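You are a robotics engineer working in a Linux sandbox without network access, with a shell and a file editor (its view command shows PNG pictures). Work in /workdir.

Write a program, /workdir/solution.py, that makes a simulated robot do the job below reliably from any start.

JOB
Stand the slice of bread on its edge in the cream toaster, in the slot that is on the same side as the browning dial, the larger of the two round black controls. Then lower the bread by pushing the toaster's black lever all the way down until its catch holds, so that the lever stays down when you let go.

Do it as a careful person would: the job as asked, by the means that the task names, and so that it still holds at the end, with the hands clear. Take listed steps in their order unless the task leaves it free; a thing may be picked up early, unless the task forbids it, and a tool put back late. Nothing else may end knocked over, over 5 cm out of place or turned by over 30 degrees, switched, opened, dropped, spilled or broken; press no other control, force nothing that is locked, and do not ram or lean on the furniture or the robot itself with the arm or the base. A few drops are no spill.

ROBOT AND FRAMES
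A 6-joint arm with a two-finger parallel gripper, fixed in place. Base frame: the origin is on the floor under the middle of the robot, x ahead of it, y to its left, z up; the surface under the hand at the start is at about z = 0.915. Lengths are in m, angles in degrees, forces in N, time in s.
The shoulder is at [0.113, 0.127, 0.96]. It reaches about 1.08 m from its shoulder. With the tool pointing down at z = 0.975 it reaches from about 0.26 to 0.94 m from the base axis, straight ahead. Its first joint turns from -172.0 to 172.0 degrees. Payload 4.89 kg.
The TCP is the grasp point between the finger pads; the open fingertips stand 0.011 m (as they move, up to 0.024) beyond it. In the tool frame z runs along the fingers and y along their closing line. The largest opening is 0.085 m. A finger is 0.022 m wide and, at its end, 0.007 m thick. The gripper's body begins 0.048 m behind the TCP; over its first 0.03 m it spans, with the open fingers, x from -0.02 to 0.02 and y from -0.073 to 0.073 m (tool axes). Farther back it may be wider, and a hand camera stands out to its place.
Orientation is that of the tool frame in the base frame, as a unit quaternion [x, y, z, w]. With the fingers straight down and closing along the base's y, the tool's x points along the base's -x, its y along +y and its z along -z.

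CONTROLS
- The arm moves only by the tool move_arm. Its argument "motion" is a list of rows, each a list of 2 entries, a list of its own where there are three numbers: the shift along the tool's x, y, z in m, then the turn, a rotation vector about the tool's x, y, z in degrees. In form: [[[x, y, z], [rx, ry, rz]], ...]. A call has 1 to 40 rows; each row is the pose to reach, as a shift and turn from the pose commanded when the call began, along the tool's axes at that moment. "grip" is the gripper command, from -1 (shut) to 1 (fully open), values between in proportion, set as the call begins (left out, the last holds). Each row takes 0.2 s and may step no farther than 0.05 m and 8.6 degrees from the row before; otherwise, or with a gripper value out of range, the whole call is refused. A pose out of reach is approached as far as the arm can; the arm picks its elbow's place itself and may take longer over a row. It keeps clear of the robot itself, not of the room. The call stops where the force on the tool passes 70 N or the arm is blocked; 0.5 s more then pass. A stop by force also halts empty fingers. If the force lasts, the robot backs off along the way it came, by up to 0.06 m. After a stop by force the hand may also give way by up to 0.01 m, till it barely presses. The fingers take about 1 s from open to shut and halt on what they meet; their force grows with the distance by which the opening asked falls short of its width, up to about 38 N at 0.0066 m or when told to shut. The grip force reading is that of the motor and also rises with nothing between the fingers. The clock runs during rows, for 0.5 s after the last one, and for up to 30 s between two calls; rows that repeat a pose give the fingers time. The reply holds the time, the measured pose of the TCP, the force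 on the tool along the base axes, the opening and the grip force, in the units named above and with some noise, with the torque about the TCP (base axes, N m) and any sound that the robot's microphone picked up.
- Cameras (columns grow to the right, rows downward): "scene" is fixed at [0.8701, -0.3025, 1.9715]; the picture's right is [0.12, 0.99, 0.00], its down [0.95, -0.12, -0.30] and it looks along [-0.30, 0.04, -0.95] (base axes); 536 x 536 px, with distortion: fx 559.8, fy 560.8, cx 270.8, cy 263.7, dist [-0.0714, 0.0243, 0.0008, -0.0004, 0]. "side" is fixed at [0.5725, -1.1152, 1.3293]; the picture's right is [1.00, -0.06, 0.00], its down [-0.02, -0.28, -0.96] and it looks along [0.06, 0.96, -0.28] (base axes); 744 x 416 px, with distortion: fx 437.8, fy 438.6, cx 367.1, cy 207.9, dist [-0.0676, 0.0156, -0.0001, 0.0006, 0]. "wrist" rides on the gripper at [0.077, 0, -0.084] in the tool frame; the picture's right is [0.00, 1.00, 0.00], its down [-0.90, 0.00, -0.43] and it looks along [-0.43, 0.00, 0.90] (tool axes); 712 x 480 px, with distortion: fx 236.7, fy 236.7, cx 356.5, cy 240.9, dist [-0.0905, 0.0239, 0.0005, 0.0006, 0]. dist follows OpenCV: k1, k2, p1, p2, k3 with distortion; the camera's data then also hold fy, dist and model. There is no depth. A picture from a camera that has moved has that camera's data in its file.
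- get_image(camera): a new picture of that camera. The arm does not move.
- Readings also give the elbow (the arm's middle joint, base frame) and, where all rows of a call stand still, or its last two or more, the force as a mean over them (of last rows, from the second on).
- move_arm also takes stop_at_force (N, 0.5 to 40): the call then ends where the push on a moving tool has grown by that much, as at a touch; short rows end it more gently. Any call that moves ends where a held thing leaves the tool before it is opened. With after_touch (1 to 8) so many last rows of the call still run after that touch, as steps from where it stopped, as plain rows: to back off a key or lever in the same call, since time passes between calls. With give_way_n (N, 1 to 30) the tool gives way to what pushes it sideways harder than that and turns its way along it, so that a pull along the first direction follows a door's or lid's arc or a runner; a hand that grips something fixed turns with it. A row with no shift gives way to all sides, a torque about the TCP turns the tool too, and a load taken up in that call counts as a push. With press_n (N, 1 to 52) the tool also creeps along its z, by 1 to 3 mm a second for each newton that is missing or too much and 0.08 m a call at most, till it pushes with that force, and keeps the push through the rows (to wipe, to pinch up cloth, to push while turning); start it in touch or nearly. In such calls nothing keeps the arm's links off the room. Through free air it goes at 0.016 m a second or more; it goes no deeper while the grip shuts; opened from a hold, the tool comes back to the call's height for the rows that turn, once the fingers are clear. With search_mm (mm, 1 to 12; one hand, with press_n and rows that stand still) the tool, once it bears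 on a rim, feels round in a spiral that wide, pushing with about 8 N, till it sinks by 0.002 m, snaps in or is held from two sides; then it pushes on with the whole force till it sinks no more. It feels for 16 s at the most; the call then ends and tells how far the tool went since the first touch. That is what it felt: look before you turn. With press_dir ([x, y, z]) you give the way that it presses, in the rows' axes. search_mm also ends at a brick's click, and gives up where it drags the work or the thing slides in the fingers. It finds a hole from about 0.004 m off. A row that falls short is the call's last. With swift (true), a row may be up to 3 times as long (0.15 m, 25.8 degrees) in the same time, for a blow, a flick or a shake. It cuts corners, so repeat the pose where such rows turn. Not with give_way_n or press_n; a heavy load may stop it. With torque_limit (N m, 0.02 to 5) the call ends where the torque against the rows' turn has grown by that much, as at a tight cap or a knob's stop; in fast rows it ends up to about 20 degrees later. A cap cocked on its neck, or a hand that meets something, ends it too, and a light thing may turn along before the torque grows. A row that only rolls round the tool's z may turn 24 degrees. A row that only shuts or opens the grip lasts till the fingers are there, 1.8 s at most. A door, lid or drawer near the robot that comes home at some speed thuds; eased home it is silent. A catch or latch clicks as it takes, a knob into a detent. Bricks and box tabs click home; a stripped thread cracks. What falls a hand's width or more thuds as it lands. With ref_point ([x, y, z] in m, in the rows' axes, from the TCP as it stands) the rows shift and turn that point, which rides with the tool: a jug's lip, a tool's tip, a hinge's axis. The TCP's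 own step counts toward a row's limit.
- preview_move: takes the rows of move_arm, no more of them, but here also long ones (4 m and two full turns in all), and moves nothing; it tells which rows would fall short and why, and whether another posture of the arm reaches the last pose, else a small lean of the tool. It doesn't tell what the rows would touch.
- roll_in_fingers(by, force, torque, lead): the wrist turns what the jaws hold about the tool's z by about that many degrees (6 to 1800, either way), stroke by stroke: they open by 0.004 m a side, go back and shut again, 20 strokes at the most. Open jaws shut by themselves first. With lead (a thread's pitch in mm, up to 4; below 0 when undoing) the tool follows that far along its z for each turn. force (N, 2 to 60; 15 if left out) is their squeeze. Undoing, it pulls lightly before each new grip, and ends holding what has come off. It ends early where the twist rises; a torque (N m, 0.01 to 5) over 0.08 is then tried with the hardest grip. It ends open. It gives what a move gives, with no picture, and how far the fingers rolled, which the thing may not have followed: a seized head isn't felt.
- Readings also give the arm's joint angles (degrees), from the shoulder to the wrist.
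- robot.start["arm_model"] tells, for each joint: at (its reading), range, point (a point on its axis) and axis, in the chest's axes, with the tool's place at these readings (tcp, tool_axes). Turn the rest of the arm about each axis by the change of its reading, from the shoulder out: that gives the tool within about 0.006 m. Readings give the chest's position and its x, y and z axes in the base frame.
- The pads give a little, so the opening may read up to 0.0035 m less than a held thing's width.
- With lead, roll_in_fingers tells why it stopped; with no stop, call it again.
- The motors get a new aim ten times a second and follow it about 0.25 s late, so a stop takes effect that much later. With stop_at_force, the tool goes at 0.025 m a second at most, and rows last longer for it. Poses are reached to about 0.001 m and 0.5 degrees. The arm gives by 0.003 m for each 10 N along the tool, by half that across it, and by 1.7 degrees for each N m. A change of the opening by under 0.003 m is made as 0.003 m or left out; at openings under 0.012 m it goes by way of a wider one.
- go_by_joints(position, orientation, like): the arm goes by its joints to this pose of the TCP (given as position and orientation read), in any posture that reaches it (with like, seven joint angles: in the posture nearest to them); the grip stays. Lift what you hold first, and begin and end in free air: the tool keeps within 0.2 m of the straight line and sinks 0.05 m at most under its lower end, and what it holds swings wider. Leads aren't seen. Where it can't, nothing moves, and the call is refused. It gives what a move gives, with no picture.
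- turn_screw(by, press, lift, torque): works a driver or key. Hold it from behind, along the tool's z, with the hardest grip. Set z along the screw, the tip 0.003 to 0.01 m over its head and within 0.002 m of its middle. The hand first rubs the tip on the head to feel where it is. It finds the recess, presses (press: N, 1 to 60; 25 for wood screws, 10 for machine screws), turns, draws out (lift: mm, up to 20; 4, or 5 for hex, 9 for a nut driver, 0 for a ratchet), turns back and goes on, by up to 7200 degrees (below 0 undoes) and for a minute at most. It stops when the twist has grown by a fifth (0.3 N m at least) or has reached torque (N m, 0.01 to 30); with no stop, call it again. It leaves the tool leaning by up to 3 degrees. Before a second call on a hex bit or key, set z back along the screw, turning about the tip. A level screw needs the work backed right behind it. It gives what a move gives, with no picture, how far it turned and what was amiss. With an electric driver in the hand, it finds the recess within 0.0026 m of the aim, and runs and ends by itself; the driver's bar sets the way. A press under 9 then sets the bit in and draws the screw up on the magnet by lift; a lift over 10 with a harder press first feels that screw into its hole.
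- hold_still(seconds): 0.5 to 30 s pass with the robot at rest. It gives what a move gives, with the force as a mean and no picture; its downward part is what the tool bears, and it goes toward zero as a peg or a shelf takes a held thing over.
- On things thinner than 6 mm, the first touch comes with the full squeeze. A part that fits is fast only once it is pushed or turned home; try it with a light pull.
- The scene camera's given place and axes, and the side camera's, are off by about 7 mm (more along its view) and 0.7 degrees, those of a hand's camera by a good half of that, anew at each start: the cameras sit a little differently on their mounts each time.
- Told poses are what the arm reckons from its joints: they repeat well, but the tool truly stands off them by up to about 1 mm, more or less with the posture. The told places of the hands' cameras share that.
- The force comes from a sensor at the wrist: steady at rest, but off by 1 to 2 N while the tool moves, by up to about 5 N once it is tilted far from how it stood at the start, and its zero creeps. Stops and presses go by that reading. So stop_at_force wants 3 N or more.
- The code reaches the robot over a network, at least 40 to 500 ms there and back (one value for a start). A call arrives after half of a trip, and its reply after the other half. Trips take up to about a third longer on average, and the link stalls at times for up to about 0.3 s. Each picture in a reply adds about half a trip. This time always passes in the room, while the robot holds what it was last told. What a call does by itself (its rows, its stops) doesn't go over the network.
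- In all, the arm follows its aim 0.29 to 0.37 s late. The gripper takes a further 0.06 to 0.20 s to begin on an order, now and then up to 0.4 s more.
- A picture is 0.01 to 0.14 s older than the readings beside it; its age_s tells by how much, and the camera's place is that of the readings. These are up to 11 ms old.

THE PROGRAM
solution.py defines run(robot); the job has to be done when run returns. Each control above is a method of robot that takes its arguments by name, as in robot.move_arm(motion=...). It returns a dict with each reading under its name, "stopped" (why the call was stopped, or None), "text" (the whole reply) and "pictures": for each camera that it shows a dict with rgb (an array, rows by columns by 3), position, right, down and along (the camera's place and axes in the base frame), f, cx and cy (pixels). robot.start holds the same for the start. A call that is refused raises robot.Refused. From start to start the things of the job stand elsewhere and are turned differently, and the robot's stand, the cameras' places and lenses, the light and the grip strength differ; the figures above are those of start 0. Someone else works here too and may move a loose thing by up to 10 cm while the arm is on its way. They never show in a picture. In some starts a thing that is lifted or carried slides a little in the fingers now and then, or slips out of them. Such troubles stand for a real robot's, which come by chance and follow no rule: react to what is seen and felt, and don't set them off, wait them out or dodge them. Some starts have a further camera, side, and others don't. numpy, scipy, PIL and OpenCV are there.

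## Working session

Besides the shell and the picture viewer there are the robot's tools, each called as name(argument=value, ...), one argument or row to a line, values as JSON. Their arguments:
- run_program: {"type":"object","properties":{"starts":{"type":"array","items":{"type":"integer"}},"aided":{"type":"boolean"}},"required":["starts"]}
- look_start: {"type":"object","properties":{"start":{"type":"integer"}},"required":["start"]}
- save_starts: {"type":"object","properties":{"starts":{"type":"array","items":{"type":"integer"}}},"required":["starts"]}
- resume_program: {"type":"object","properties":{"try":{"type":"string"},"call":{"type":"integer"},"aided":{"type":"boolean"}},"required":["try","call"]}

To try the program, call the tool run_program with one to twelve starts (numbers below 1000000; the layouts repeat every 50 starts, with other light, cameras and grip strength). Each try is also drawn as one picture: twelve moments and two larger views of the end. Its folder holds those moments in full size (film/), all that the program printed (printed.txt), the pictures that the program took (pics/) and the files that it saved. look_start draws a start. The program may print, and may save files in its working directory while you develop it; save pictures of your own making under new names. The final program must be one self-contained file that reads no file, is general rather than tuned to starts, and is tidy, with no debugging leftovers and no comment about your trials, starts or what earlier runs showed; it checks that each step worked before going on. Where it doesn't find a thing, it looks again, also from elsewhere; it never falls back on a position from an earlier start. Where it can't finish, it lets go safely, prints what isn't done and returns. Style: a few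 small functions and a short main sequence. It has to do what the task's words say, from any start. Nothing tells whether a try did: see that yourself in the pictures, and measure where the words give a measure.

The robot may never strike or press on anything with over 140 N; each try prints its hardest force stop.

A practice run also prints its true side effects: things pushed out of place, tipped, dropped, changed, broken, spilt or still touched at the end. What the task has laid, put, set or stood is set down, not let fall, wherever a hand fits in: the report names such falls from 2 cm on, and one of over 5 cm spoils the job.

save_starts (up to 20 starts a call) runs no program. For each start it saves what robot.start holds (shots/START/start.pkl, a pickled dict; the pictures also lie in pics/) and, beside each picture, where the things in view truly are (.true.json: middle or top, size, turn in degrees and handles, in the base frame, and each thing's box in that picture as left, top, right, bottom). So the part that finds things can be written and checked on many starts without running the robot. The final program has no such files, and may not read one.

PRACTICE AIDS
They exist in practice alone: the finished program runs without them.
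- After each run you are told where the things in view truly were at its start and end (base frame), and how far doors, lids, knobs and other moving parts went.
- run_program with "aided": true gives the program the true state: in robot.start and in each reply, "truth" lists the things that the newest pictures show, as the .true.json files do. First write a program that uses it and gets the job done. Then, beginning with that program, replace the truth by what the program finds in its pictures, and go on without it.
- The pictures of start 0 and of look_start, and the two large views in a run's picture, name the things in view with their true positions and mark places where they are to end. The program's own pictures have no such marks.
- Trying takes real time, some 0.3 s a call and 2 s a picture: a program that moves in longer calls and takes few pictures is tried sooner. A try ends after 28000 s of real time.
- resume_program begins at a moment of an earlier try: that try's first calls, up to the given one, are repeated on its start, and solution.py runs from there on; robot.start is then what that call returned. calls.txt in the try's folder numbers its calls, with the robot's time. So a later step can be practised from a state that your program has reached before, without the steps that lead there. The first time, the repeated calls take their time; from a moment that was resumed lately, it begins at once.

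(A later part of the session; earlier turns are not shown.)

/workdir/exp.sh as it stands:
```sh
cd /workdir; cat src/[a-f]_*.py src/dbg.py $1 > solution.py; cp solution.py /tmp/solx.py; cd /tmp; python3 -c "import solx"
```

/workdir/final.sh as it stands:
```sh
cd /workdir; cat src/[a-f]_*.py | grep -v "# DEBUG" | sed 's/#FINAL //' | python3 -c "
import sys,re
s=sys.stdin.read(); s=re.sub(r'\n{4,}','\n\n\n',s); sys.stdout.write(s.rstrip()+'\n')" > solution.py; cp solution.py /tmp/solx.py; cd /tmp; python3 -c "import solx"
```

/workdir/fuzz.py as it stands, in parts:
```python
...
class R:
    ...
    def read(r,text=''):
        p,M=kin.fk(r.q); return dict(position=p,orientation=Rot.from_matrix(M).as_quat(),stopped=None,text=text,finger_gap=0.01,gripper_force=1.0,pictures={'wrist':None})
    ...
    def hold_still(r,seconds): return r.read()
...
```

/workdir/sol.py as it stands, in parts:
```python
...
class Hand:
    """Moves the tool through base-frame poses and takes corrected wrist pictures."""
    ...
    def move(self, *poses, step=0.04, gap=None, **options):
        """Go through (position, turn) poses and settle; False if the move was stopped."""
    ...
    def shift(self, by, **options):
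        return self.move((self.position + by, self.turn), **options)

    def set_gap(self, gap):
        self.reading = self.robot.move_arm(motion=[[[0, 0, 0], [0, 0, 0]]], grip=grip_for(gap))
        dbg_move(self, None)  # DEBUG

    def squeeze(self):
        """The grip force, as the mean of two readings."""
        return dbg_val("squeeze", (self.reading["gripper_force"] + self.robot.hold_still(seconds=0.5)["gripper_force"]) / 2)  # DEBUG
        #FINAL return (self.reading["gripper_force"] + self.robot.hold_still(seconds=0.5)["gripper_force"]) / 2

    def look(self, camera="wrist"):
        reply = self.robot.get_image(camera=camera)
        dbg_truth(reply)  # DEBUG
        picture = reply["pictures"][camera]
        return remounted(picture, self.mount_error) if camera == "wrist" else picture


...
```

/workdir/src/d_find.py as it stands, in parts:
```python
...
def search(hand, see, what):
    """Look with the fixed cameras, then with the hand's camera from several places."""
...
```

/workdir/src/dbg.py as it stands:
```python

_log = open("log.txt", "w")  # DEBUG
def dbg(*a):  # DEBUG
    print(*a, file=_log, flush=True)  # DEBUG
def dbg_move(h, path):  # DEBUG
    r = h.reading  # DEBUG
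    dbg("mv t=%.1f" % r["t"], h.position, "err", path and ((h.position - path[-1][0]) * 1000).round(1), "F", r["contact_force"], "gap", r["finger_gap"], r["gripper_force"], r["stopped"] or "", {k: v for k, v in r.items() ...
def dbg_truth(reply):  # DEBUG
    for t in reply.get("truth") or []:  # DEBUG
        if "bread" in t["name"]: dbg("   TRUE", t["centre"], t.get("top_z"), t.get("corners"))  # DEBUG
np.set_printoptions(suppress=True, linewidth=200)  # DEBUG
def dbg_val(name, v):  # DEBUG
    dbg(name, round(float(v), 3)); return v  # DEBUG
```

```bash
cd /workdir && python3 summ.py 026; for d in runs/026_*; do echo $d; grep -h "SEEN\|PREVIEW would" $d/log.txt | cut -c1-60; done
```

```text
start32 fit 3.8 sq 1.5 sq 0.8 [  7. -55.] n/f -3.5 1.0  n/f -0.5 -1.0 off -0.0040 moved 0.798 [0.119 0.02  0.011]
start82 fit 6.8 sq 1.3 sq 0.9 [  6. -56.] n/f -3.5 1.0  n/f 2.0 2.0 off -0.0050 moved 0.436 [0.122 0.015 0.004]
start111 fit 5.7 STOP@63.1 sq 0.1 sq 0.05 sq 0.1 sq 0.3 sq 0.05 sq 15.2 sq 15.25 [  7. -57.] n/f 0.5 -1.0  n/f 0.0 -0.5 off 0.0006 moved 0.81 [ 0.123  0.021 -0.011]
start115 fit 3.0 sq 3.35 sq 2.2 [ 10. -55.] n/f -1.5 1.5  n/f -0.5 1.5 off -0.0013 moved 0.539 [0.131 0.018 0.   ]
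start116 fit 7.1 sq 1.45 sq 0.8 [  7. -55.] n/f -2.0 3.0  n/f 1.5 2.0 off -0.0030 moved 0.782 [0.123 0.016 0.001]
start128 fit 4.4 sq 1.8 STOP@82.1 sq 2.0 sq 1.65 [  7. -54.] n/f -3.5 1.5  n/f -0.5 0.5 off -0.0035 moved 1.301 [0.128 0.025 0.014]
start134 fit 4.5 sq 2.05 sq 1.5 [  7. -59.] n/f -3.5 2.5  n/f 1.0 0.5 off -0.0050 moved 0.94 [0.127 0.017 0.005]
start136 fit 4.1 sq 1.35 sq 0.7 [  7. -58.] n/f -1.5 2.0  n/f -1.0 0.0 off -0.0021 moved 0.505 [0.122 0.021 0.012]
runs/026_start111
SEEN [ 0.6838 -0.4409  0.928 ] 37.4 [0.1095 0.105 ]
SEEN [ 0.6103 -0.5966  0.928 ] -22.6 [0.1088 0.1052]
PREVIEW would fall short: row 1 (row 1: joint 3 at its end (
SEEN [ 0.509  -0.5927  0.928 ] -0.1 [0.1085 0.1036]
runs/026_start115
SEEN [ 0.6527 -0.5762  0.928 ] 16.3 [0.1077 0.1029]
SEEN [ 0.5055 -0.5773  0.928 ] -0.3 [0.1057 0.102 ]
runs/026_start116
SEEN [ 0.8067 -0.5887  0.928 ] -31.8 [0.1098 0.1058]
PREVIEW would fall short: row 1, 2, 3, 4, 5, 6 (row 1: joint
PREVIEW would fall short: row 1, 2, 3 (row 1: joint 3 at its
PREVIEW would fall short: row 1 (row 1: joint 3 at its end (
PREVIEW would fall short: row 1, 2, 3, 4, 5, 6, 7, 8, 9 (row
SEEN [ 0.6907 -0.594   0.928 ] -32.2 [0.1097 0.1051]
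PREVIEW would fall short: row 1, 2, 3 (row 1: joint 3 at its
SEEN [ 0.6188 -0.5846  0.928 ] 2.9 [0.1096 0.1037]
SEEN [ 0.5039 -0.5848  0.928 ] 0.3 [0.1084 0.1032]
runs/026_start128
SEEN [ 0.6019 -0.4615  0.928 ] -20.8 [0.1067 0.1027]
SEEN [ 0.609 -0.598  0.928] 6.0 [0.107  0.1018]
SEEN [ 0.5065 -0.5989  0.928 ] -0.0 [0.1049 0.1011]
runs/026_start134
SEEN [ 0.5388 -0.3837  0.928 ] 43.5 [0.1101 0.1059]
SEEN [ 0.4987 -0.5928  0.928 ] -6.4 [0.1104 0.1051]
SEEN [ 0.4031 -0.5937  0.928 ] -0.0 [0.1081 0.1048]
runs/026_start136
SEEN [ 0.6892 -0.3885  0.928 ] -33.8 [0.1087 0.1044]
SEEN [ 0.6506 -0.4983  0.928 ] -34.1 [0.1089 0.1043]
SEEN [ 0.6698 -0.6169  0.928 ] -18.8 [0.1076 0.1041]
PREVIEW would fall short: row 1, 2 (row 1: joint 3 at its en
SEEN [ 0.6205 -0.6033  0.928 ] -16.6 [0.1083 0.1034]
PREVIEW would fall short: row 1 (row 1: joint 3 at its end (
SEEN [ 0.5086 -0.6036  0.928 ] 0.3 [0.1075 0.1021]
runs/026_start32
SEEN [ 0.6996 -0.5489  0.928 ] -8.0 [0.1078 0.1029]
PREVIEW would fall short: row 1, 2 (row 1: joint 3 at its en
SEEN [ 0.6084 -0.5839  0.928 ] 30.0 [0.1081 0.1025]
SEEN [ 0.5036 -0.5929  0.928 ] 0.3 [0.1074 0.1026]
runs/026_start82
SEEN [ 0.702 -0.55   0.928] -7.4 [0.109  0.1045]
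PREVIEW would fall short: row 1, 2 (row 1: joint 3 at its en
SEEN [ 0.6153 -0.5832  0.928 ] 27.3 [0.1093 0.1037]
SEEN [ 0.5062 -0.5903  0.928 ] 1.1 [0.1077 0.1026]
```

```bash
cd /workdir && awk '/SEEN \[ 0.509/{f=1} f' runs/026_start111/log.txt | cut -c1-230 | sed -n 1,40p; ls runs/026_start111/pics | grep png | tr '\n' ' '; sed -n 36,60p runs/026_start111/calls.txt | tr '\n' ';'; echo; awk '/SEEN \[ 0.5065/{f=1} f' runs/026_start128/log.txt | cut -c1-250 | sed -n 1,14p
```

```text
SEEN [ 0.509  -0.5927  0.928 ] -0.1 [0.1085 0.1036]
mv t=55.9 [ 0.408  -0.5855  0.971 ] err [ 0.1 -0.3 -0.5] F [-0.1, -1.3, -2.9] gap 0.0504 0.0  
   TRUE [0.506, -0.594, 0.921] 0.928 [[0.552, -0.645, 0.918], [0.556, -0.548, 0.919], [0.459, -0.545, 0.92], [0.463, -0.647, 0.925]]
THERE 0 5151
mv t=57.3 [ 0.4077 -0.5855  0.9214] err [-0.2 -0.3 -0.1] F [-0.1, -1.4, -2.7] gap 0.0504 0.1  
mv t=60.2 [ 0.4532 -0.5852  0.9216] err [0.3 0.  0.1] F [-0.6, -1.6, -2.9] gap 0.0504 0.1  
mv t=61.8 [ 0.4532 -0.5852  0.9216] err None F [-0.8, -1.8, -2.9] gap 0.0145 0.0  
mv t=63.1 [ 0.4532 -0.5852  0.9216] err None F [-0.9, -1.7, -2.9] gap 0.0108 0.1 stopped in row 1: the held thing left the tool; the commanded pose is now the measured one 
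squeeze 0.1
mv t=65.3 [ 0.4532 -0.5852  0.9216] err None F [-0.7, -1.5, -2.8] gap 0.0145 0.1  
mv t=66.5 [ 0.4532 -0.5852  0.9216] err None F [-0.8, -1.6, -2.9] gap 0.0092 0.1  
squeeze 0.05
mv t=69.1 [ 0.4532 -0.5852  0.9216] err None F [-0.8, -1.8, -2.9] gap 0.014 0.1  
mv t=70.3 [ 0.4532 -0.5852  0.9216] err None F [-0.8, -1.7, -3.2] gap 0.0085 0.1  
squeeze 0.1
mv t=72.7 [ 0.4532 -0.5852  0.9216] err None F [-0.6, -1.6, -2.9] gap 0.0145 0.2  
mv t=74.0 [ 0.4532 -0.5852  0.9216] err None F [-1.0, -1.6, -2.8] gap 0.0069 0.4  
squeeze 0.3
mv t=76.2 [ 0.4532 -0.5852  0.9216] err None F [-0.8, -1.6, -2.9] gap 0.0147 0.0  
mv t=77.3 [ 0.4532 -0.5852  0.9216] err None F [-0.9, -1.6, -2.7] gap 0.0076 0.0  
squeeze 0.05
mv t=79.5 [ 0.4532 -0.5852  0.9216] err None F [-0.8, -1.7, -3.0] gap 0.0147 0.2  
mv t=80.8 [ 0.4532 -0.5852  0.9216] err None F [-1.1, -1.5, -3.2] gap 0.0021 15.3  
squeeze 15.2
mv t=90.8 [ 0.7102 -0.2359  1.2472] err [-202.2    0.9   -0.4] F [-1.0, -0.8, -2.9] gap 0.0016 14.8  
mv t=93.1 [ 0.9123 -0.2376  1.2481] err [-0.1 -0.8  0.5] F [-1.7, -1.0, -2.7] gap 0.0016 14.9  
squeeze 15.25
   TRUE [0.919, -0.239, 1.191] 1.247 [[0.975, -0.245, 1.226], [0.974, -0.233, 1.162], [0.862, -0.232, 1.183], [0.861, -0.243, 1.192]]
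mv t=97.2 [ 0.9131 -0.2374  1.2035] err [ 0.7 -0.2  0.9] F [-1.0, -1.1, -2.6] gap 0.0016 15.4  
   TRUE [0.92, -0.238, 1.146] 1.202 [[0.976, -0.245, 1.181], [0.975, -0.232, 1.117], [0.862, -0.232, 1.138], [0.862, -0.244, 1.147]]
off 0.0006 moved 0.81
mv t=100.7 [ 0.9118 -0.2373  1.1453] err [-0.6 -0.1 -0.3] F [-1.2, -0.9, -2.6] gap 0.0016 14.9  
mv t=102.0 [ 0.9118 -0.2372  1.1453] err None F [-1.6, -0.8, -2.5] gap 0.0347 0.0  
mv t=103.3 [ 0.8867 -0.2374  1.1762] err [ 0.7 -0.2  0.3] F [-1.1, -1.0, -3.0] gap 0.0347 0.1  
mv t=104.7 [ 0.887  -0.2375  1.2256] err [ 0.3 -0.1 -0.6] F [-1.0, -1.1, -3.0] gap 0.0347 0.0  
mv t=106.0 [ 0.8698 -0.2368  1.2269] err [-0.  -0.1 -0.2] F [-0.2, -0.7, -1.9] gap 0.0851 0.0  
   TRUE [0.922, -0.244, 1.085] 1.141 [[0.98, -0.255, 1.116], [0.975, -0.233, 1.046], [0.863, -0.235, 1.064], [0.866, -0.253, 1.105]]
mv t=108.3 [ 0.6593 -0.2359  1.2279] err [-0.5  0.3  0.8] F [-0.8, -0.7, -2.1] gap 0.0851 0.1  
RIDGE 0.12281430072193165 0.02131892778060725 -0.010788624799138337
mv t=110.2 [ 0.6795 -0.2076  1.0669] err [-0.4  0.6 -0.2] F [-1.2, -1.2, -2.6] gap 0.0851 0.1  
000_scene.png 000_side.png 000_wrist.png 001_scene.png 003_wrist.png 006_wrist.png 008_wrist.png 012_wrist.png 013_scene.png 015_wrist.png 016_scene.png 018_wrist.png 022_wrist.png 024_wrist.png 029_wrist.png 034_wrist.png 036_wrist.png 041_wrist.png 044_wrist.png 073_wrist.png 076_wrist.png 083_wrist.png 087_wrist.png 094_wrist.png 36 55.9 s move_arm;37 56.0 s get_image;38 57.3 s move_arm;39 60.2 s move_arm;40 61.8 s move_arm;41 63.1 s move_arm;42 64.2 s hold_still;43 65.3 s move_arm;44 66.5 s move_arm;45 67.6 s hold_still;46 69.1 s move_arm;47 70.3 s move_arm;48 71.5 s hold_still;49 72.7 s move_arm;50 74.0 s move_arm;51 75.1 s hold_still;52 76.2 s move_arm;53 77.3 s move_arm;54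 78.4 s hold_still;55 79.5 s move_arm;56 80.8 s move_arm;57 81.9 s hold_still;58 90.8 s move_arm;59 93.1 s move_arm;60 94.2 s hold_still;
SEEN [ 0.5065 -0.5989  0.928 ] -0.0 [0.1049 0.1011]
mv t=68.0 [ 0.4087 -0.5911  0.9704] err [ 0.4  0.5 -1.1] F [0.6, 0.8, -5.9] gap 0.0504 0.1  
   TRUE [0.504, -0.599, 0.921] 0.928 [[0.549, -0.65, 0.925], [0.553, -0.552, 0.922], [0.45, -0.556, 0.92], [0.452, -0.645, 0.919]]
THERE 0 4570
mv t=70.1 [ 0.4085 -0.5915  0.9216] err [0.2 0.1 0.1] F [0.6, 1.4, -5.5] gap 0.0504 0.0  
mv t=73.1 [ 0.4531 -0.5918  0.9216] err [-0.2 -0.3  0.1] F [0.3, 1.1, -6.0] gap 0.0504 0.1  
mv t=74.9 [ 0.453  -0.5918  0.9216] err None F [0.4, 1.4, -6.4] gap 0.0144 0.1  
mv t=76.3 [ 0.453  -0.5918  0.9216] err None F [0.3, 1.3, -6.0] gap 0.0097 1.6  
squeeze 1.8
mv t=82.1 [ 0.6082 -0.5918  1.0476] err [-299.8 -254.5 -197.7] F [0.1, -0.6, -2.1] gap 0.0092 2.0 stopped in row 18: the held thing left the tool; the commanded pose is now the measured one 
squeeze 2.0
mv t=90.7 [ 0.9086 -0.3378  1.2453] err [ 0.6 -0.5 -0. ] F [-0.3, 1.7, -2.8] gap 0.0092 1.7  
squeeze 1.65
   TRUE [0.916, -0.339, 1.191] 1.25 [[0.97, -0.342, 1.159], [0.969, -0.331, 1.159], [0.861, -0.336, 1.153], [0.861, -0.347, 1.153]]
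```

View /workdir/runs/026_start111/film.png

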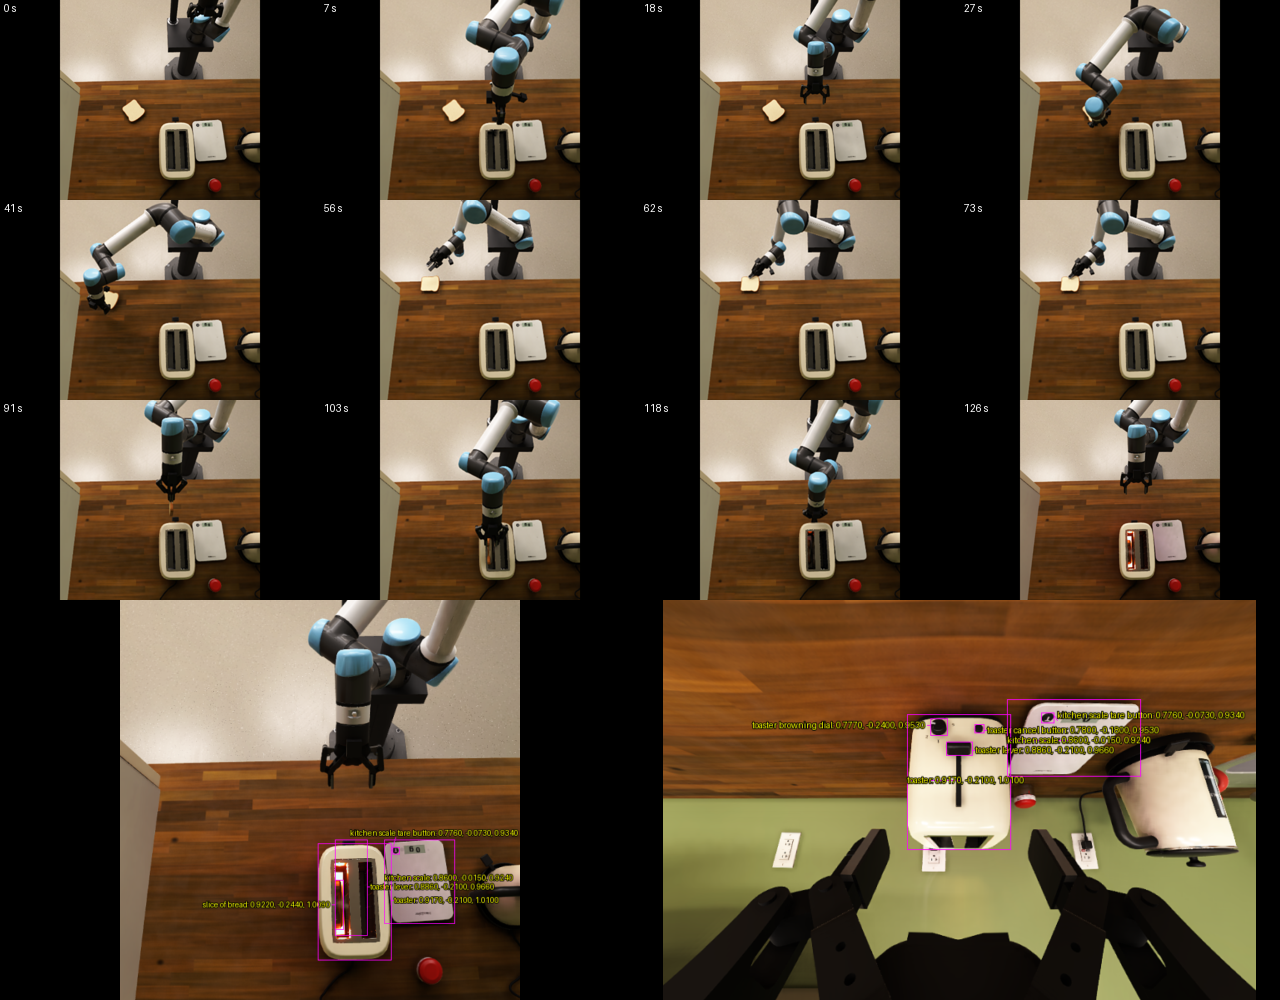

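```bash
cd /workdir && cat > /tmp/x1.py <<'E'

def run(robot):
    h = Hand(robot)
    p0, t0 = h.position, h.turn
    h.look()
    for d in ([0,0,0],[0.004,0,0],[0,0.006,0],[0,-0.006,0],[-0.005,0,0],[0,0,0.002],[0,0,-0.002]):
        h.set_gap(0.025)
        h.move((p0+d,t0),step=0.004)
        out=[]
        for gap in (0.009,0.009,0.0085,0.008):
            h.set_gap(0.0145); h.set_gap(gap)
            st=bool(h.reading['stopped']); g=h.reading['finger_gap']
            out.append((gap,g,round(h.squeeze(),2),'STOP' if st else ''))
        print(d,out)
        if d==[0,0,0]: h.look(); print(h.reading['text'])
    h.set_gap(0.03)
E
sh exp.sh /tmp/x1.py; python3 - <<'E'
import glob,re
rows=[]
for f in sorted(glob.glob('/workdir/runs/*/log.txt')):
    L=open(f).read().splitlines()
    seq=[]
    for i,l in enumerate(L):
        if l.startswith('squeeze') and i>1 and 'err None' in L[i-1] and 'gap 0.014' in L[i-2]:
            m=re.search(r'gap (\S+) (\S+)',L[i-1]); seq.append((round(float(m[1])*1000,1),float(l.split()[1]))+(('S',) if 'stopped' in L[i-1] else ()))
    if seq: print(f.split('/')[3],seq)
E
```

```text
021_start11 [(9.3, 1.0)]
021_start12 [(9.7, 2.25)]
021_start13 [(9.1, 2.35)]
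021_start14 [(9.7, 1.85)]
021_start15 [(9.2, 2.55)]
021_start17 [(9.3, 1.5)]
021_start20 [(9.2, 1.15)]
021_start23 [(9.2, 1.45)]
022_start0 [(9.2, 1.5), (9.2, 1.2)]
022_start1 [(9.6, 2.15)]
022_start16 [(9.1, 1.45)]
022_start2 [(9.2, 2.45), (8.5, 1.65)]
022_start3 [(9.3, 1.4), (9.6, 2.05)]
022_start4 [(9.1, 2.4), (8.8, 2.65)]
022_start5 [(9.2, 2.1)]
025_start32 [(9.3, 1.5)]
026_start111 [(10.8, 0.1, 'S'), (9.2, 0.05), (8.5, 0.1), (6.9, 0.3), (7.6, 0.05), (2.1, 15.2)]
026_start115 [(7.6, 3.35)]
026_start116 [(9.2, 1.45)]
026_start128 [(9.7, 1.8)]
026_start134 [(9.2, 2.05)]
026_start136 [(9.2, 1.35)]
026_start32 [(9.3, 1.5)]
026_start82 [(9.2, 1.3)]
```

resume_program(
  try="026_start111",
  call=39,
  aided=true,
)

```text
start 111: the program ran to its end; ended at 178 s after 101 calls; force stops 0; side effects: toaster lever was not taken as far as it goes; picture: runs/027_start111/film.png
truly, at the start (base frame, m): slice of bread middle [0.68, -0.442, 0.922]; right toaster slot top [0.917, -0.238, 1.035], turned 0.0 degrees; toaster lever middle [0.886, -0.21, 1.041], slid to -0.0 (shut 0.0, open 0.076)
truly, at the end (base frame, m): slice of bread middle [0.506, -0.594, 0.921]; right toaster slot top [0.917, -0.238, 1.035], turned 0.0 degrees; toaster lever middle [0.886, -0.21, 1.041], slid to -0.0 (shut 0.0, open 0.076); dishwasher heat dry button middle [0.498, -0.667, 0.803], slid to -0.0 (shut 0.0, open 0.002); dishwasher normal button middle [0.498, -0.731, 0.803], slid to -0.0 (shut 0.0, open 0.002); dishwasher quick button middle [0.498, -0.753, 0.803], slid to -0.0 (shut 0.0, open 0.002); dishwasher start button middle [0.498, -0.776, 0.803], slid to -0.0 (shut 0.0, open 0.002); dishwasher cancel button middle [0.498, -0.796, 0.803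], slid to -0.0 (shut 0.0, open 0.002); dishwasher door middle [0.538, -0.582, 0.503], turned to -0.0 degrees (shut 0.0, open 89.0)
truly, parts that move: toaster lever slides from 0 (shut) to 76 (open) mm: -0 at the start, -0 to -0 on the way, -0 at the end; toaster browning dial turns from 0 (shut) to 250 (open) degrees: 100 at the start, 100 to 100 on the way, 100 at the end; kitchen scale tare button slides from 0 (shut) to 2 (open) mm: -0 at the start, -0 to -0 on the way, -0 at the end; dial turns from 0 (shut) to 355 (open) degrees: 0 at the start, 0 to 0 on the way, 0 at the end; left top drawer slides from 0 (shut) to 480 (open) mm: 0 at the start, 0 to 0 on the way, 0 at the end; kettle switch turns from 0 (shut) to 14 (open) degrees: 0 at the start, 0 to 0 on the way, 0 at the end; cracker box flap turns from 0 (shut) to 190 (open) degrees: -0 at the start, -0 to -0 on the way, -0 at the end; dishwasher door turns from 0 (shut) to 89 (open) degrees: -0 at the start, -0 to -0 on the way, -0 at the end
[0, 0, 0] [(0.009, 0.0092, 1.05, ''), (0.009, 0.0087, 1.6, ''), (0.0085, 0.0044, 4.95, ''), (0.008, 0.008, 0.05, '')]
t: 76.2
position: [0.4533, -0.5853, 0.9215]
orientation: [0.642, 0.299, 0.299, 0.639]
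contact_force: [-0.6, -1.4, -2.9]
mean force: [-0.79, -1.66, -2.98]
torque: [-0.34, -0.44, 0.26]
finger_gap: 0.008
gripper_force: 0.1
joint angles: [-80.5, 55.7, 0.0, 108.5, 253.9, 49.4, 89.9]
elbow: [0.125, -0.3448, 1.2001]
joints allow a turn about the tool's z of: [80.0, -260.0]
chest position: [-0.0, -0.0001, 0.96]
chest axes: [[1.0, 0.0, 0.0], [0.0, 1.0, 0.0], [0.0, 0.0, 1.0]]
[0.004, 0, 0] [(0.009, 0.0085, 0.35, ''), (0.009, 0.0085, 0.25, ''), (0.0085, 0.0092, 0.05, ''), (0.008, 0.0037, 8.1, '')]
[0, 0.006, 0] [(0.009, 0.0099, 0.05, ''), (0.009, 0.008, 0.4, ''), (0.0085, 0.0085, 0.45, ''), (0.008, 0.0087, 0.25, '')]
[0, -0.006, 0] [(0.009, 0.0099, 0.1, ''), (0.009, 0.0097, 0.05, ''), (0.0085, 0.0076, 0.4, ''), (0.008, 0.0076, 0.3, '')]
[-0.005, 0, 0] [(0.009, 0.0092, 0.15, ''), (0.009, 0.0085, 0.05, ''), (0.0085, 0.0092, 0.05, ''), (0.008, 0.0085, 0.1, '')]
[0, 0, 0.002] [(0.009, 0.0092, 0.1, ''), (0.009, 0.0085, 0.15, ''), (0.0085, 0.0087, 0.1, ''), (0.008, 0.008, 0.05, '')]
[0, 0, -0.002] [(0.009, 0.0085, 0.2, ''), (0.009, 0.0087, 0.2, ''), (0.0085, 0.0092, 0.1, ''), (0.008, 0.0087, 0.15, '')]
```

```bash
cd /workdir && cat > /tmp/x1.py <<'E'

def run(robot):
    h = Hand(robot)
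    p0, t0 = h.position, h.turn
    h.look()
    for wide,gap,n in ((0.0145,0.009,12),(0.02,0.009,6),(0.013,0.009,6),(0.035,0.009,6),(0.0145,0.0087,6),(0.0145,0.009,4)):
        out=[]
        for _ in range(n):
            h.set_gap(wide); h.set_gap(gap)
            st=bool(h.reading['stopped']); g=h.reading['finger_gap']
            out.append('%.1f/%.1f%s'%(g*1000,h.squeeze(),'S' if st else ''))
        print(wide,gap,*out)
    h.set_gap(0.05); h.look()
E
sh exp.sh /tmp/x1.py
```

```text
(no output)
```

resume_program(
  try="026_start111",
  call=39,
  aided=true,
)

```text
start 111: the program ran to its end; ended at 207 s after 123 calls; force stops 0; side effects: toaster lever was not taken as far as it goes; picture: runs/028_start111/film.png
truly, at the start (base frame, m): slice of bread middle [0.68, -0.442, 0.922]; right toaster slot top [0.917, -0.238, 1.035], turned 0.0 degrees; toaster lever middle [0.886, -0.21, 1.041], slid to -0.0 (shut 0.0, open 0.076)
truly, at the end (base frame, m): slice of bread middle [0.506, -0.594, 0.921]; right toaster slot top [0.917, -0.238, 1.035], turned 0.0 degrees; toaster lever middle [0.886, -0.21, 1.041], slid to -0.0 (shut 0.0, open 0.076); dishwasher heat dry button middle [0.498, -0.667, 0.803], slid to -0.0 (shut 0.0, open 0.002); dishwasher normal button middle [0.498, -0.731, 0.803], slid to -0.0 (shut 0.0, open 0.002); dishwasher quick button middle [0.498, -0.753, 0.803], slid to -0.0 (shut 0.0, open 0.002); dishwasher start button middle [0.498, -0.776, 0.803], slid to -0.0 (shut 0.0, open 0.002); dishwasher door middle [0.538, -0.582, 0.503], turned to -0.0 degrees (shut 0.0, open 89.0)
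truly, parts that move: toaster lever slides from 0 (shut) to 76 (open) mm: -0 at the start, -0 to -0 on the way, -0 at the end; dishwasher heat dry button slides from 0 (shut) to 2 (open) mm: -0 at the start, -0 to -0 on the way, -0 at the end; dishwasher normal button slides from 0 (shut) to 2 (open) mm: -0 at the start, -0 to -0 on the way, -0 at the end; dishwasher quick button slides from 0 (shut) to 2 (open) mm: -0 at the start, -0 to -0 on the way, -0 at the end; dishwasher start button slides from 0 (shut) to 2 (open) mm: -0 at the start, -0 to -0 on the way, -0 at the end; dishwasher cancel button slides from 0 (shut) to 2 (open) mm: -0 at the start, -0 to -0 on the way, -0 at the end; dishwasher door turns from 0 (shut) to 89 (open) degrees: -0 at the start, -0 to -0 on the way, -0 at the end
0.0145 0.009 9.2/1.1 8.7/1.1 9.7/1.1 4.4/4.5 9.9/0.0 9.9/0.1 9.9/0.1 9.9/0.0 9.9/0.0 9.9/0.1 9.9/0.1 9.9/0.0
0.02 0.009 9.9/0.2 9.9/0.1 9.9/0.1 9.9/0.0 9.9/0.1 9.9/0.1
0.013 0.009 9.7/0.1 9.7/0.0 9.2/0.1 8.7/0.0 9.7/0.1 9.2/0.1
0.035 0.009 8.5/0.1 8.7/0.1 9.7/0.1 9.2/0.1 8.7/0.0 9.2/0.1
0.0145 0.0087 8.7/0.0 7.6/0.0 7.6/0.2 9.7/0.0 9.2/0.0 8.5/0.1
0.0145 0.009 8.7/0.0 9.9/0.1 9.9/0.1 9.9/0.1
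```

```bash
cd /workdir && ls runs/028_start111/pics | grep png | tail -3; cat > /tmp/x1.py <<'E'

def run(robot):
    h = Hand(robot)
    p0, t0 = h.position, h.turn
    h.look()
    h.set_gap(0.0145); h.set_gap(0.009); print(h.reading['finger_gap'],h.squeeze()); h.look()
    h.set_gap(0.0145); h.set_gap(0.0); print(h.reading['finger_gap'],h.squeeze()); h.look()
    h.set_gap(0.05); robot.hold_still(seconds=3); h.look()
    for g in (0.009,0.008,0.007):
        h.set_gap(0.0145); h.set_gap(g); print(g,h.reading['finger_gap'],h.squeeze())
    h.look()
    h.set_gap(0.05); h.shift(np.array([-0.045,0,0])); h.look()
E
sh exp.sh /tmp/x1.py
```

```text
050_wrist.png
192_wrist.png
```

resume_program(
  try="026_start111",
  call=39,
  aided=true,
)

```text
start 111: the program ran to its end; ended at 87 s after 25 calls; force stops 0; side effects: toaster lever was not taken as far as it goes; picture: runs/029_start111/film.png
truly, at the start (base frame, m): slice of bread middle [0.68, -0.442, 0.922]; right toaster slot top [0.917, -0.238, 1.035], turned 0.0 degrees; toaster lever middle [0.886, -0.21, 1.041], slid to -0.0 (shut 0.0, open 0.076)
truly, at the end (base frame, m): slice of bread middle [0.506, -0.594, 0.921]; right toaster slot top [0.917, -0.238, 1.035], turned 0.0 degrees; toaster lever middle [0.886, -0.21, 1.041], slid to -0.0 (shut 0.0, open 0.076); dishwasher heat dry button middle [0.498, -0.667, 0.803], slid to -0.0 (shut 0.0, open 0.002); dishwasher normal button middle [0.498, -0.731, 0.803], slid to -0.0 (shut 0.0, open 0.002); dishwasher quick button middle [0.498, -0.753, 0.803], slid to -0.0 (shut 0.0, open 0.002); dishwasher start button middle [0.498, -0.776, 0.803], slid to -0.0 (shut 0.0, open 0.002); dishwasher cancel button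 middle [0.498, -0.796, 0.803], slid to -0.0 (shut 0.0, open 0.002); dishwasher door middle [0.538, -0.582, 0.503], turned to -0.0 degrees (shut 0.0, open 89.0)
truly, parts that move: toaster lever slides from 0 (shut) to 76 (open) mm: -0 at the start, -0 to -0 on the way, -0 at the end; dishwasher heat dry button slides from 0 (shut) to 2 (open) mm: -0 at the start, -0 to -0 on the way, -0 at the end; dishwasher normal button slides from 0 (shut) to 2 (open) mm: -0 at the start, -0 to -0 on the way, -0 at the end; dishwasher quick button slides from 0 (shut) to 2 (open) mm: -0 at the start, -0 to -0 on the way, -0 at the end; dishwasher start button slides from 0 (shut) to 2 (open) mm: -0 at the start, -0 to -0 on the way, -0 at the end; dishwasher cancel button slides from 0 (shut) to 2 (open) mm: -0 at the start, -0 to -0 on the way, -0 at the end; dishwasher door turns from 0 (shut) to 89 (open) degrees: -0 at the start, -0 to -0 on the way, -0 at the end
0.0108 0.05
0.0012 22.950000000000003
0.009 0.0085 0.0
0.008 0.0087 0.05
0.007 0.008 0.05
```

```bash
cd /workdir && python3 - <<'E'
import glob,cv2,numpy as np
fs=sorted(glob.glob('runs/029_start111/pics/*wrist.png'))[-6:]+sorted(glob.glob('runs/028_start111/pics/*wrist.png'))[-2:]
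print(fs)
ims=[cv2.resize(cv2.imread(f)[130:380,276:436],None,fx=2,fy=2,interpolation=cv2.INTER_CUBIC) for f in fs]
cv2.imwrite('m1.png',np.vstack([np.hstack(ims[:4]),np.hstack(ims[4:])]))
E
```

```text
['runs/029_start111/pics/050_wrist.png', 'runs/029_start111/pics/055_wrist.png', 'runs/029_start111/pics/059_wrist.png', 'runs/029_start111/pics/063_wrist.png', 'runs/029_start111/pics/075_wrist.png', 'runs/029_start111/pics/079_wrist.png', 'runs/028_start111/pics/050_wrist.png', 'runs/028_start111/pics/192_wrist.png']
```

View /workdir/m1.png

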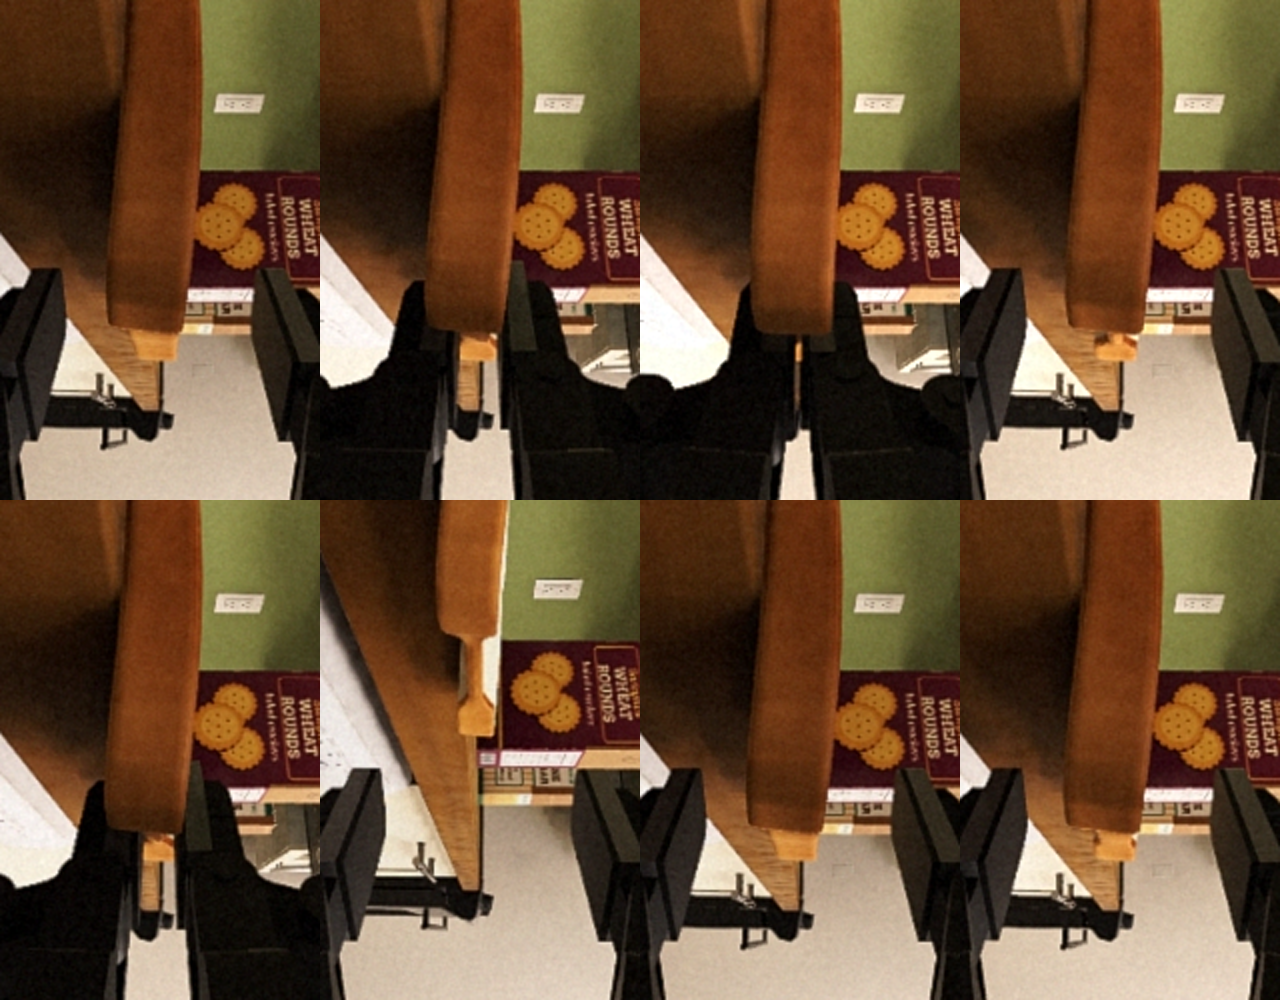

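```bash
cd /workdir && cat > /tmp/x1.py <<'E'

def run(robot):
    h = Hand(robot)
    p0, t0 = h.position, h.turn
    h.look()
    def tries(wide,gap,n):
        out=[]
        for _ in range(n):
            h.set_gap(wide); t=h.reading['t']; h.set_gap(gap)
            st=bool(h.reading['stopped']); g=h.reading['finger_gap']
            out.append('%.1f/%.1f%s(%.1fs)'%(g*1000,h.squeeze(),'S' if st else '',h.reading['t']-t))
        print(wide,gap,*out)
    def view():
        h.set_gap(0.05); h.move((p0+[-0.045,0,0],t0)); h.look()
    tries(0.0145,0.009,1); view()
    h.move((p0,t0),step=0.01); tries(0.0145,0.009,5); view()
    h.move((p0+[0,-0.03,0],t0),step=0.01); tries(0.0125,0.009,14); view()
    h.move((p0+[0,0.03,0],t0),step=0.01); tries(0.018,0.009,14); view()
E
sh exp.sh /tmp/x1.py
```

```text
(no output)
```

resume_program(
  try="026_start111",
  call=39,
  aided=true,
)

```text
start 111: the program ran to its end; ended at 206 s after 118 calls; force stops 0; side effects: toaster lever was not taken as far as it goes; picture: runs/030_start111/film.png
truly, at the start (base frame, m): slice of bread middle [0.68, -0.442, 0.922]; right toaster slot top [0.917, -0.238, 1.035], turned 0.0 degrees; toaster lever middle [0.886, -0.21, 1.041], slid to -0.0 (shut 0.0, open 0.076)
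truly, at the end (base frame, m): slice of bread middle [0.506, -0.594, 0.921]; right toaster slot top [0.917, -0.238, 1.035], turned 0.0 degrees; toaster lever middle [0.886, -0.21, 1.041], slid to -0.0 (shut 0.0, open 0.076); dishwasher heat dry button middle [0.498, -0.667, 0.803], slid to -0.0 (shut 0.0, open 0.002); dishwasher normal button middle [0.498, -0.731, 0.803], slid to -0.0 (shut 0.0, open 0.002); dishwasher quick button middle [0.498, -0.753, 0.803], slid to -0.0 (shut 0.0, open 0.002); dishwasher start button middle [0.498, -0.776, 0.803], slid to -0.0 (shut 0.0, open 0.002); dishwasher cancel button middle [0.498, -0.796, 0.803], slid to -0.0 (shut 0.0, open 0.002); dishwasher door middle [0.538, -0.582, 0.503], turned to -0.0 degrees (shut 0.0, open 89.0)
truly, parts that move: toaster lever slides from 0 (shut) to 76 (open) mm: -0 at the start, -0 to -0 on the way, -0 at the end; dishwasher heat dry button slides from 0 (shut) to 2 (open) mm: -0 at the start, -0 to -0 on the way, -0 at the end; dishwasher normal button slides from 0 (shut) to 2 (open) mm: -0 at the start, -0 to -0 on the way, -0 at the end; dishwasher quick button slides from 0 (shut) to 2 (open) mm: -0 at the start, -0 to -0 on the way, -0 at the end; dishwasher start button slides from 0 (shut) to 2 (open) mm: -0 at the start, -0 to -0 on the way, -0 at the end; dishwasher cancel button slides from 0 (shut) to 2 (open) mm: -0 at the start, -0 to -0 on the way, -0 at the end; dishwasher door turns from 0 (shut) to 89 (open) degrees: -0 at the start, -0 to -0 on the way, -0 at the end
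0.0145 0.009 9.2/1.1(1.1s)
0.0145 0.009 9.2/1.1(1.1s) 8.7/1.1(1.6s) 4.4/4.2(1.6s) 9.9/0.1(1.1s) 9.9/0.1(1.2s)
0.0125 0.009 6.9/1.7(1.1s) 9.7/0.5(1.6s) 9.7/0.6(1.6s) 9.2/0.4(1.6s) 8.7/0.9(1.6s) 4.4/4.3(1.6s) 9.9/0.1(1.6s) 9.9/0.1(1.7s) 9.9/0.1(1.6s) 9.9/0.1(1.0s) 9.9/0.1(1.6s) 9.9/0.1(1.7s) 9.9/0.1(1.7s) 9.9/0.1(1.6s)
0.018 0.009 6.4/3.2(1.3s) 8.5/1.1(1.2s) 9.2/0.2(1.3s) 9.2/0.9(1.3s) 8.7/1.2(1.3s) 9.7/0.3(1.2s) 9.2/0.6(1.1s) 9.2/0.7(1.2s) 8.5/1.7(1.2s) 9.2/0.6(1.1s) 8.7/1.1(1.1s) 5.3/3.9(1.2s) 9.9/0.0(1.1s) 8.0/0.3(1.3s)
```

```bash
cd /workdir && python3 - <<'E'
import glob,cv2,numpy as np
fs=sorted(glob.glob('runs/030_start111/pics/*wrist.png'))[-4:]
ims=[cv2.resize(cv2.imread(f)[110:290,296:416],None,fx=2,fy=2,interpolation=cv2.INTER_CUBIC) for f in fs]
cv2.imwrite('m1.png',np.hstack(ims))
E
```

```text
(no output)
```

View /workdir/m1.png

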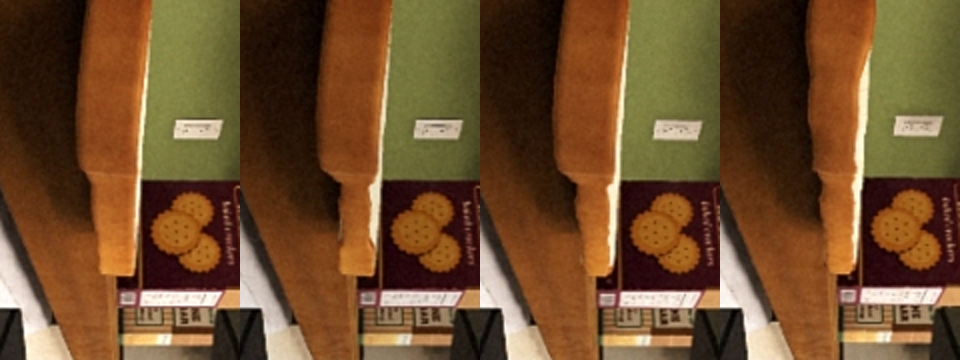

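```bash
cd /workdir && sh final.sh && cp solution.py final_v2.py && diff final_v1.py solution.py; grep -c "DEBUG\|dbg" solution.py
```

```text
30a31
> EASY_REACH = 0.84      # within this radius the raised hand can turn freely
329c330
<         for short, height, tilt, roll in ((0.08, 0.095, 25, 0), (0.12, 0.12, 15, 90), (0.12, 0.09, 40, 180)):
---
>         for short, height, tilt, roll in ((0.09, 0.095, 27, 0), (0.125, 0.12, 20, 90), (0.12, 0.09, 40, 180)):
365c366
<     for inset, height in ((0.11, 0.12), (0.13, 0.2)):
---
>     for inset, height in ((0.11, 0.12), (0.1, 0.18)):
379a381
>         place[:2] *= min(EASY_REACH / np.linalg.norm(place[:2]), 1)
446c448
<                     and hand.reaches(raised(poses[0], 0.05), *poses[::3])):
---
>                     and hand.reaches(*[raised(pose, 0.06) for pose in poses[::3]])):
609,610c611,612
<     turn = pointing(toaster.yaw, 27)
<     over, before = ((toaster.slot - short * toaster.back + 0.12 * UP, turn) for short in (0.04, 0.26))
---
>     turn = pointing(toaster.yaw, 29)
>     over, before = ((toaster.slot - short * toaster.back + 0.12 * UP, turn) for short in (0.05, 0.26))
0
```

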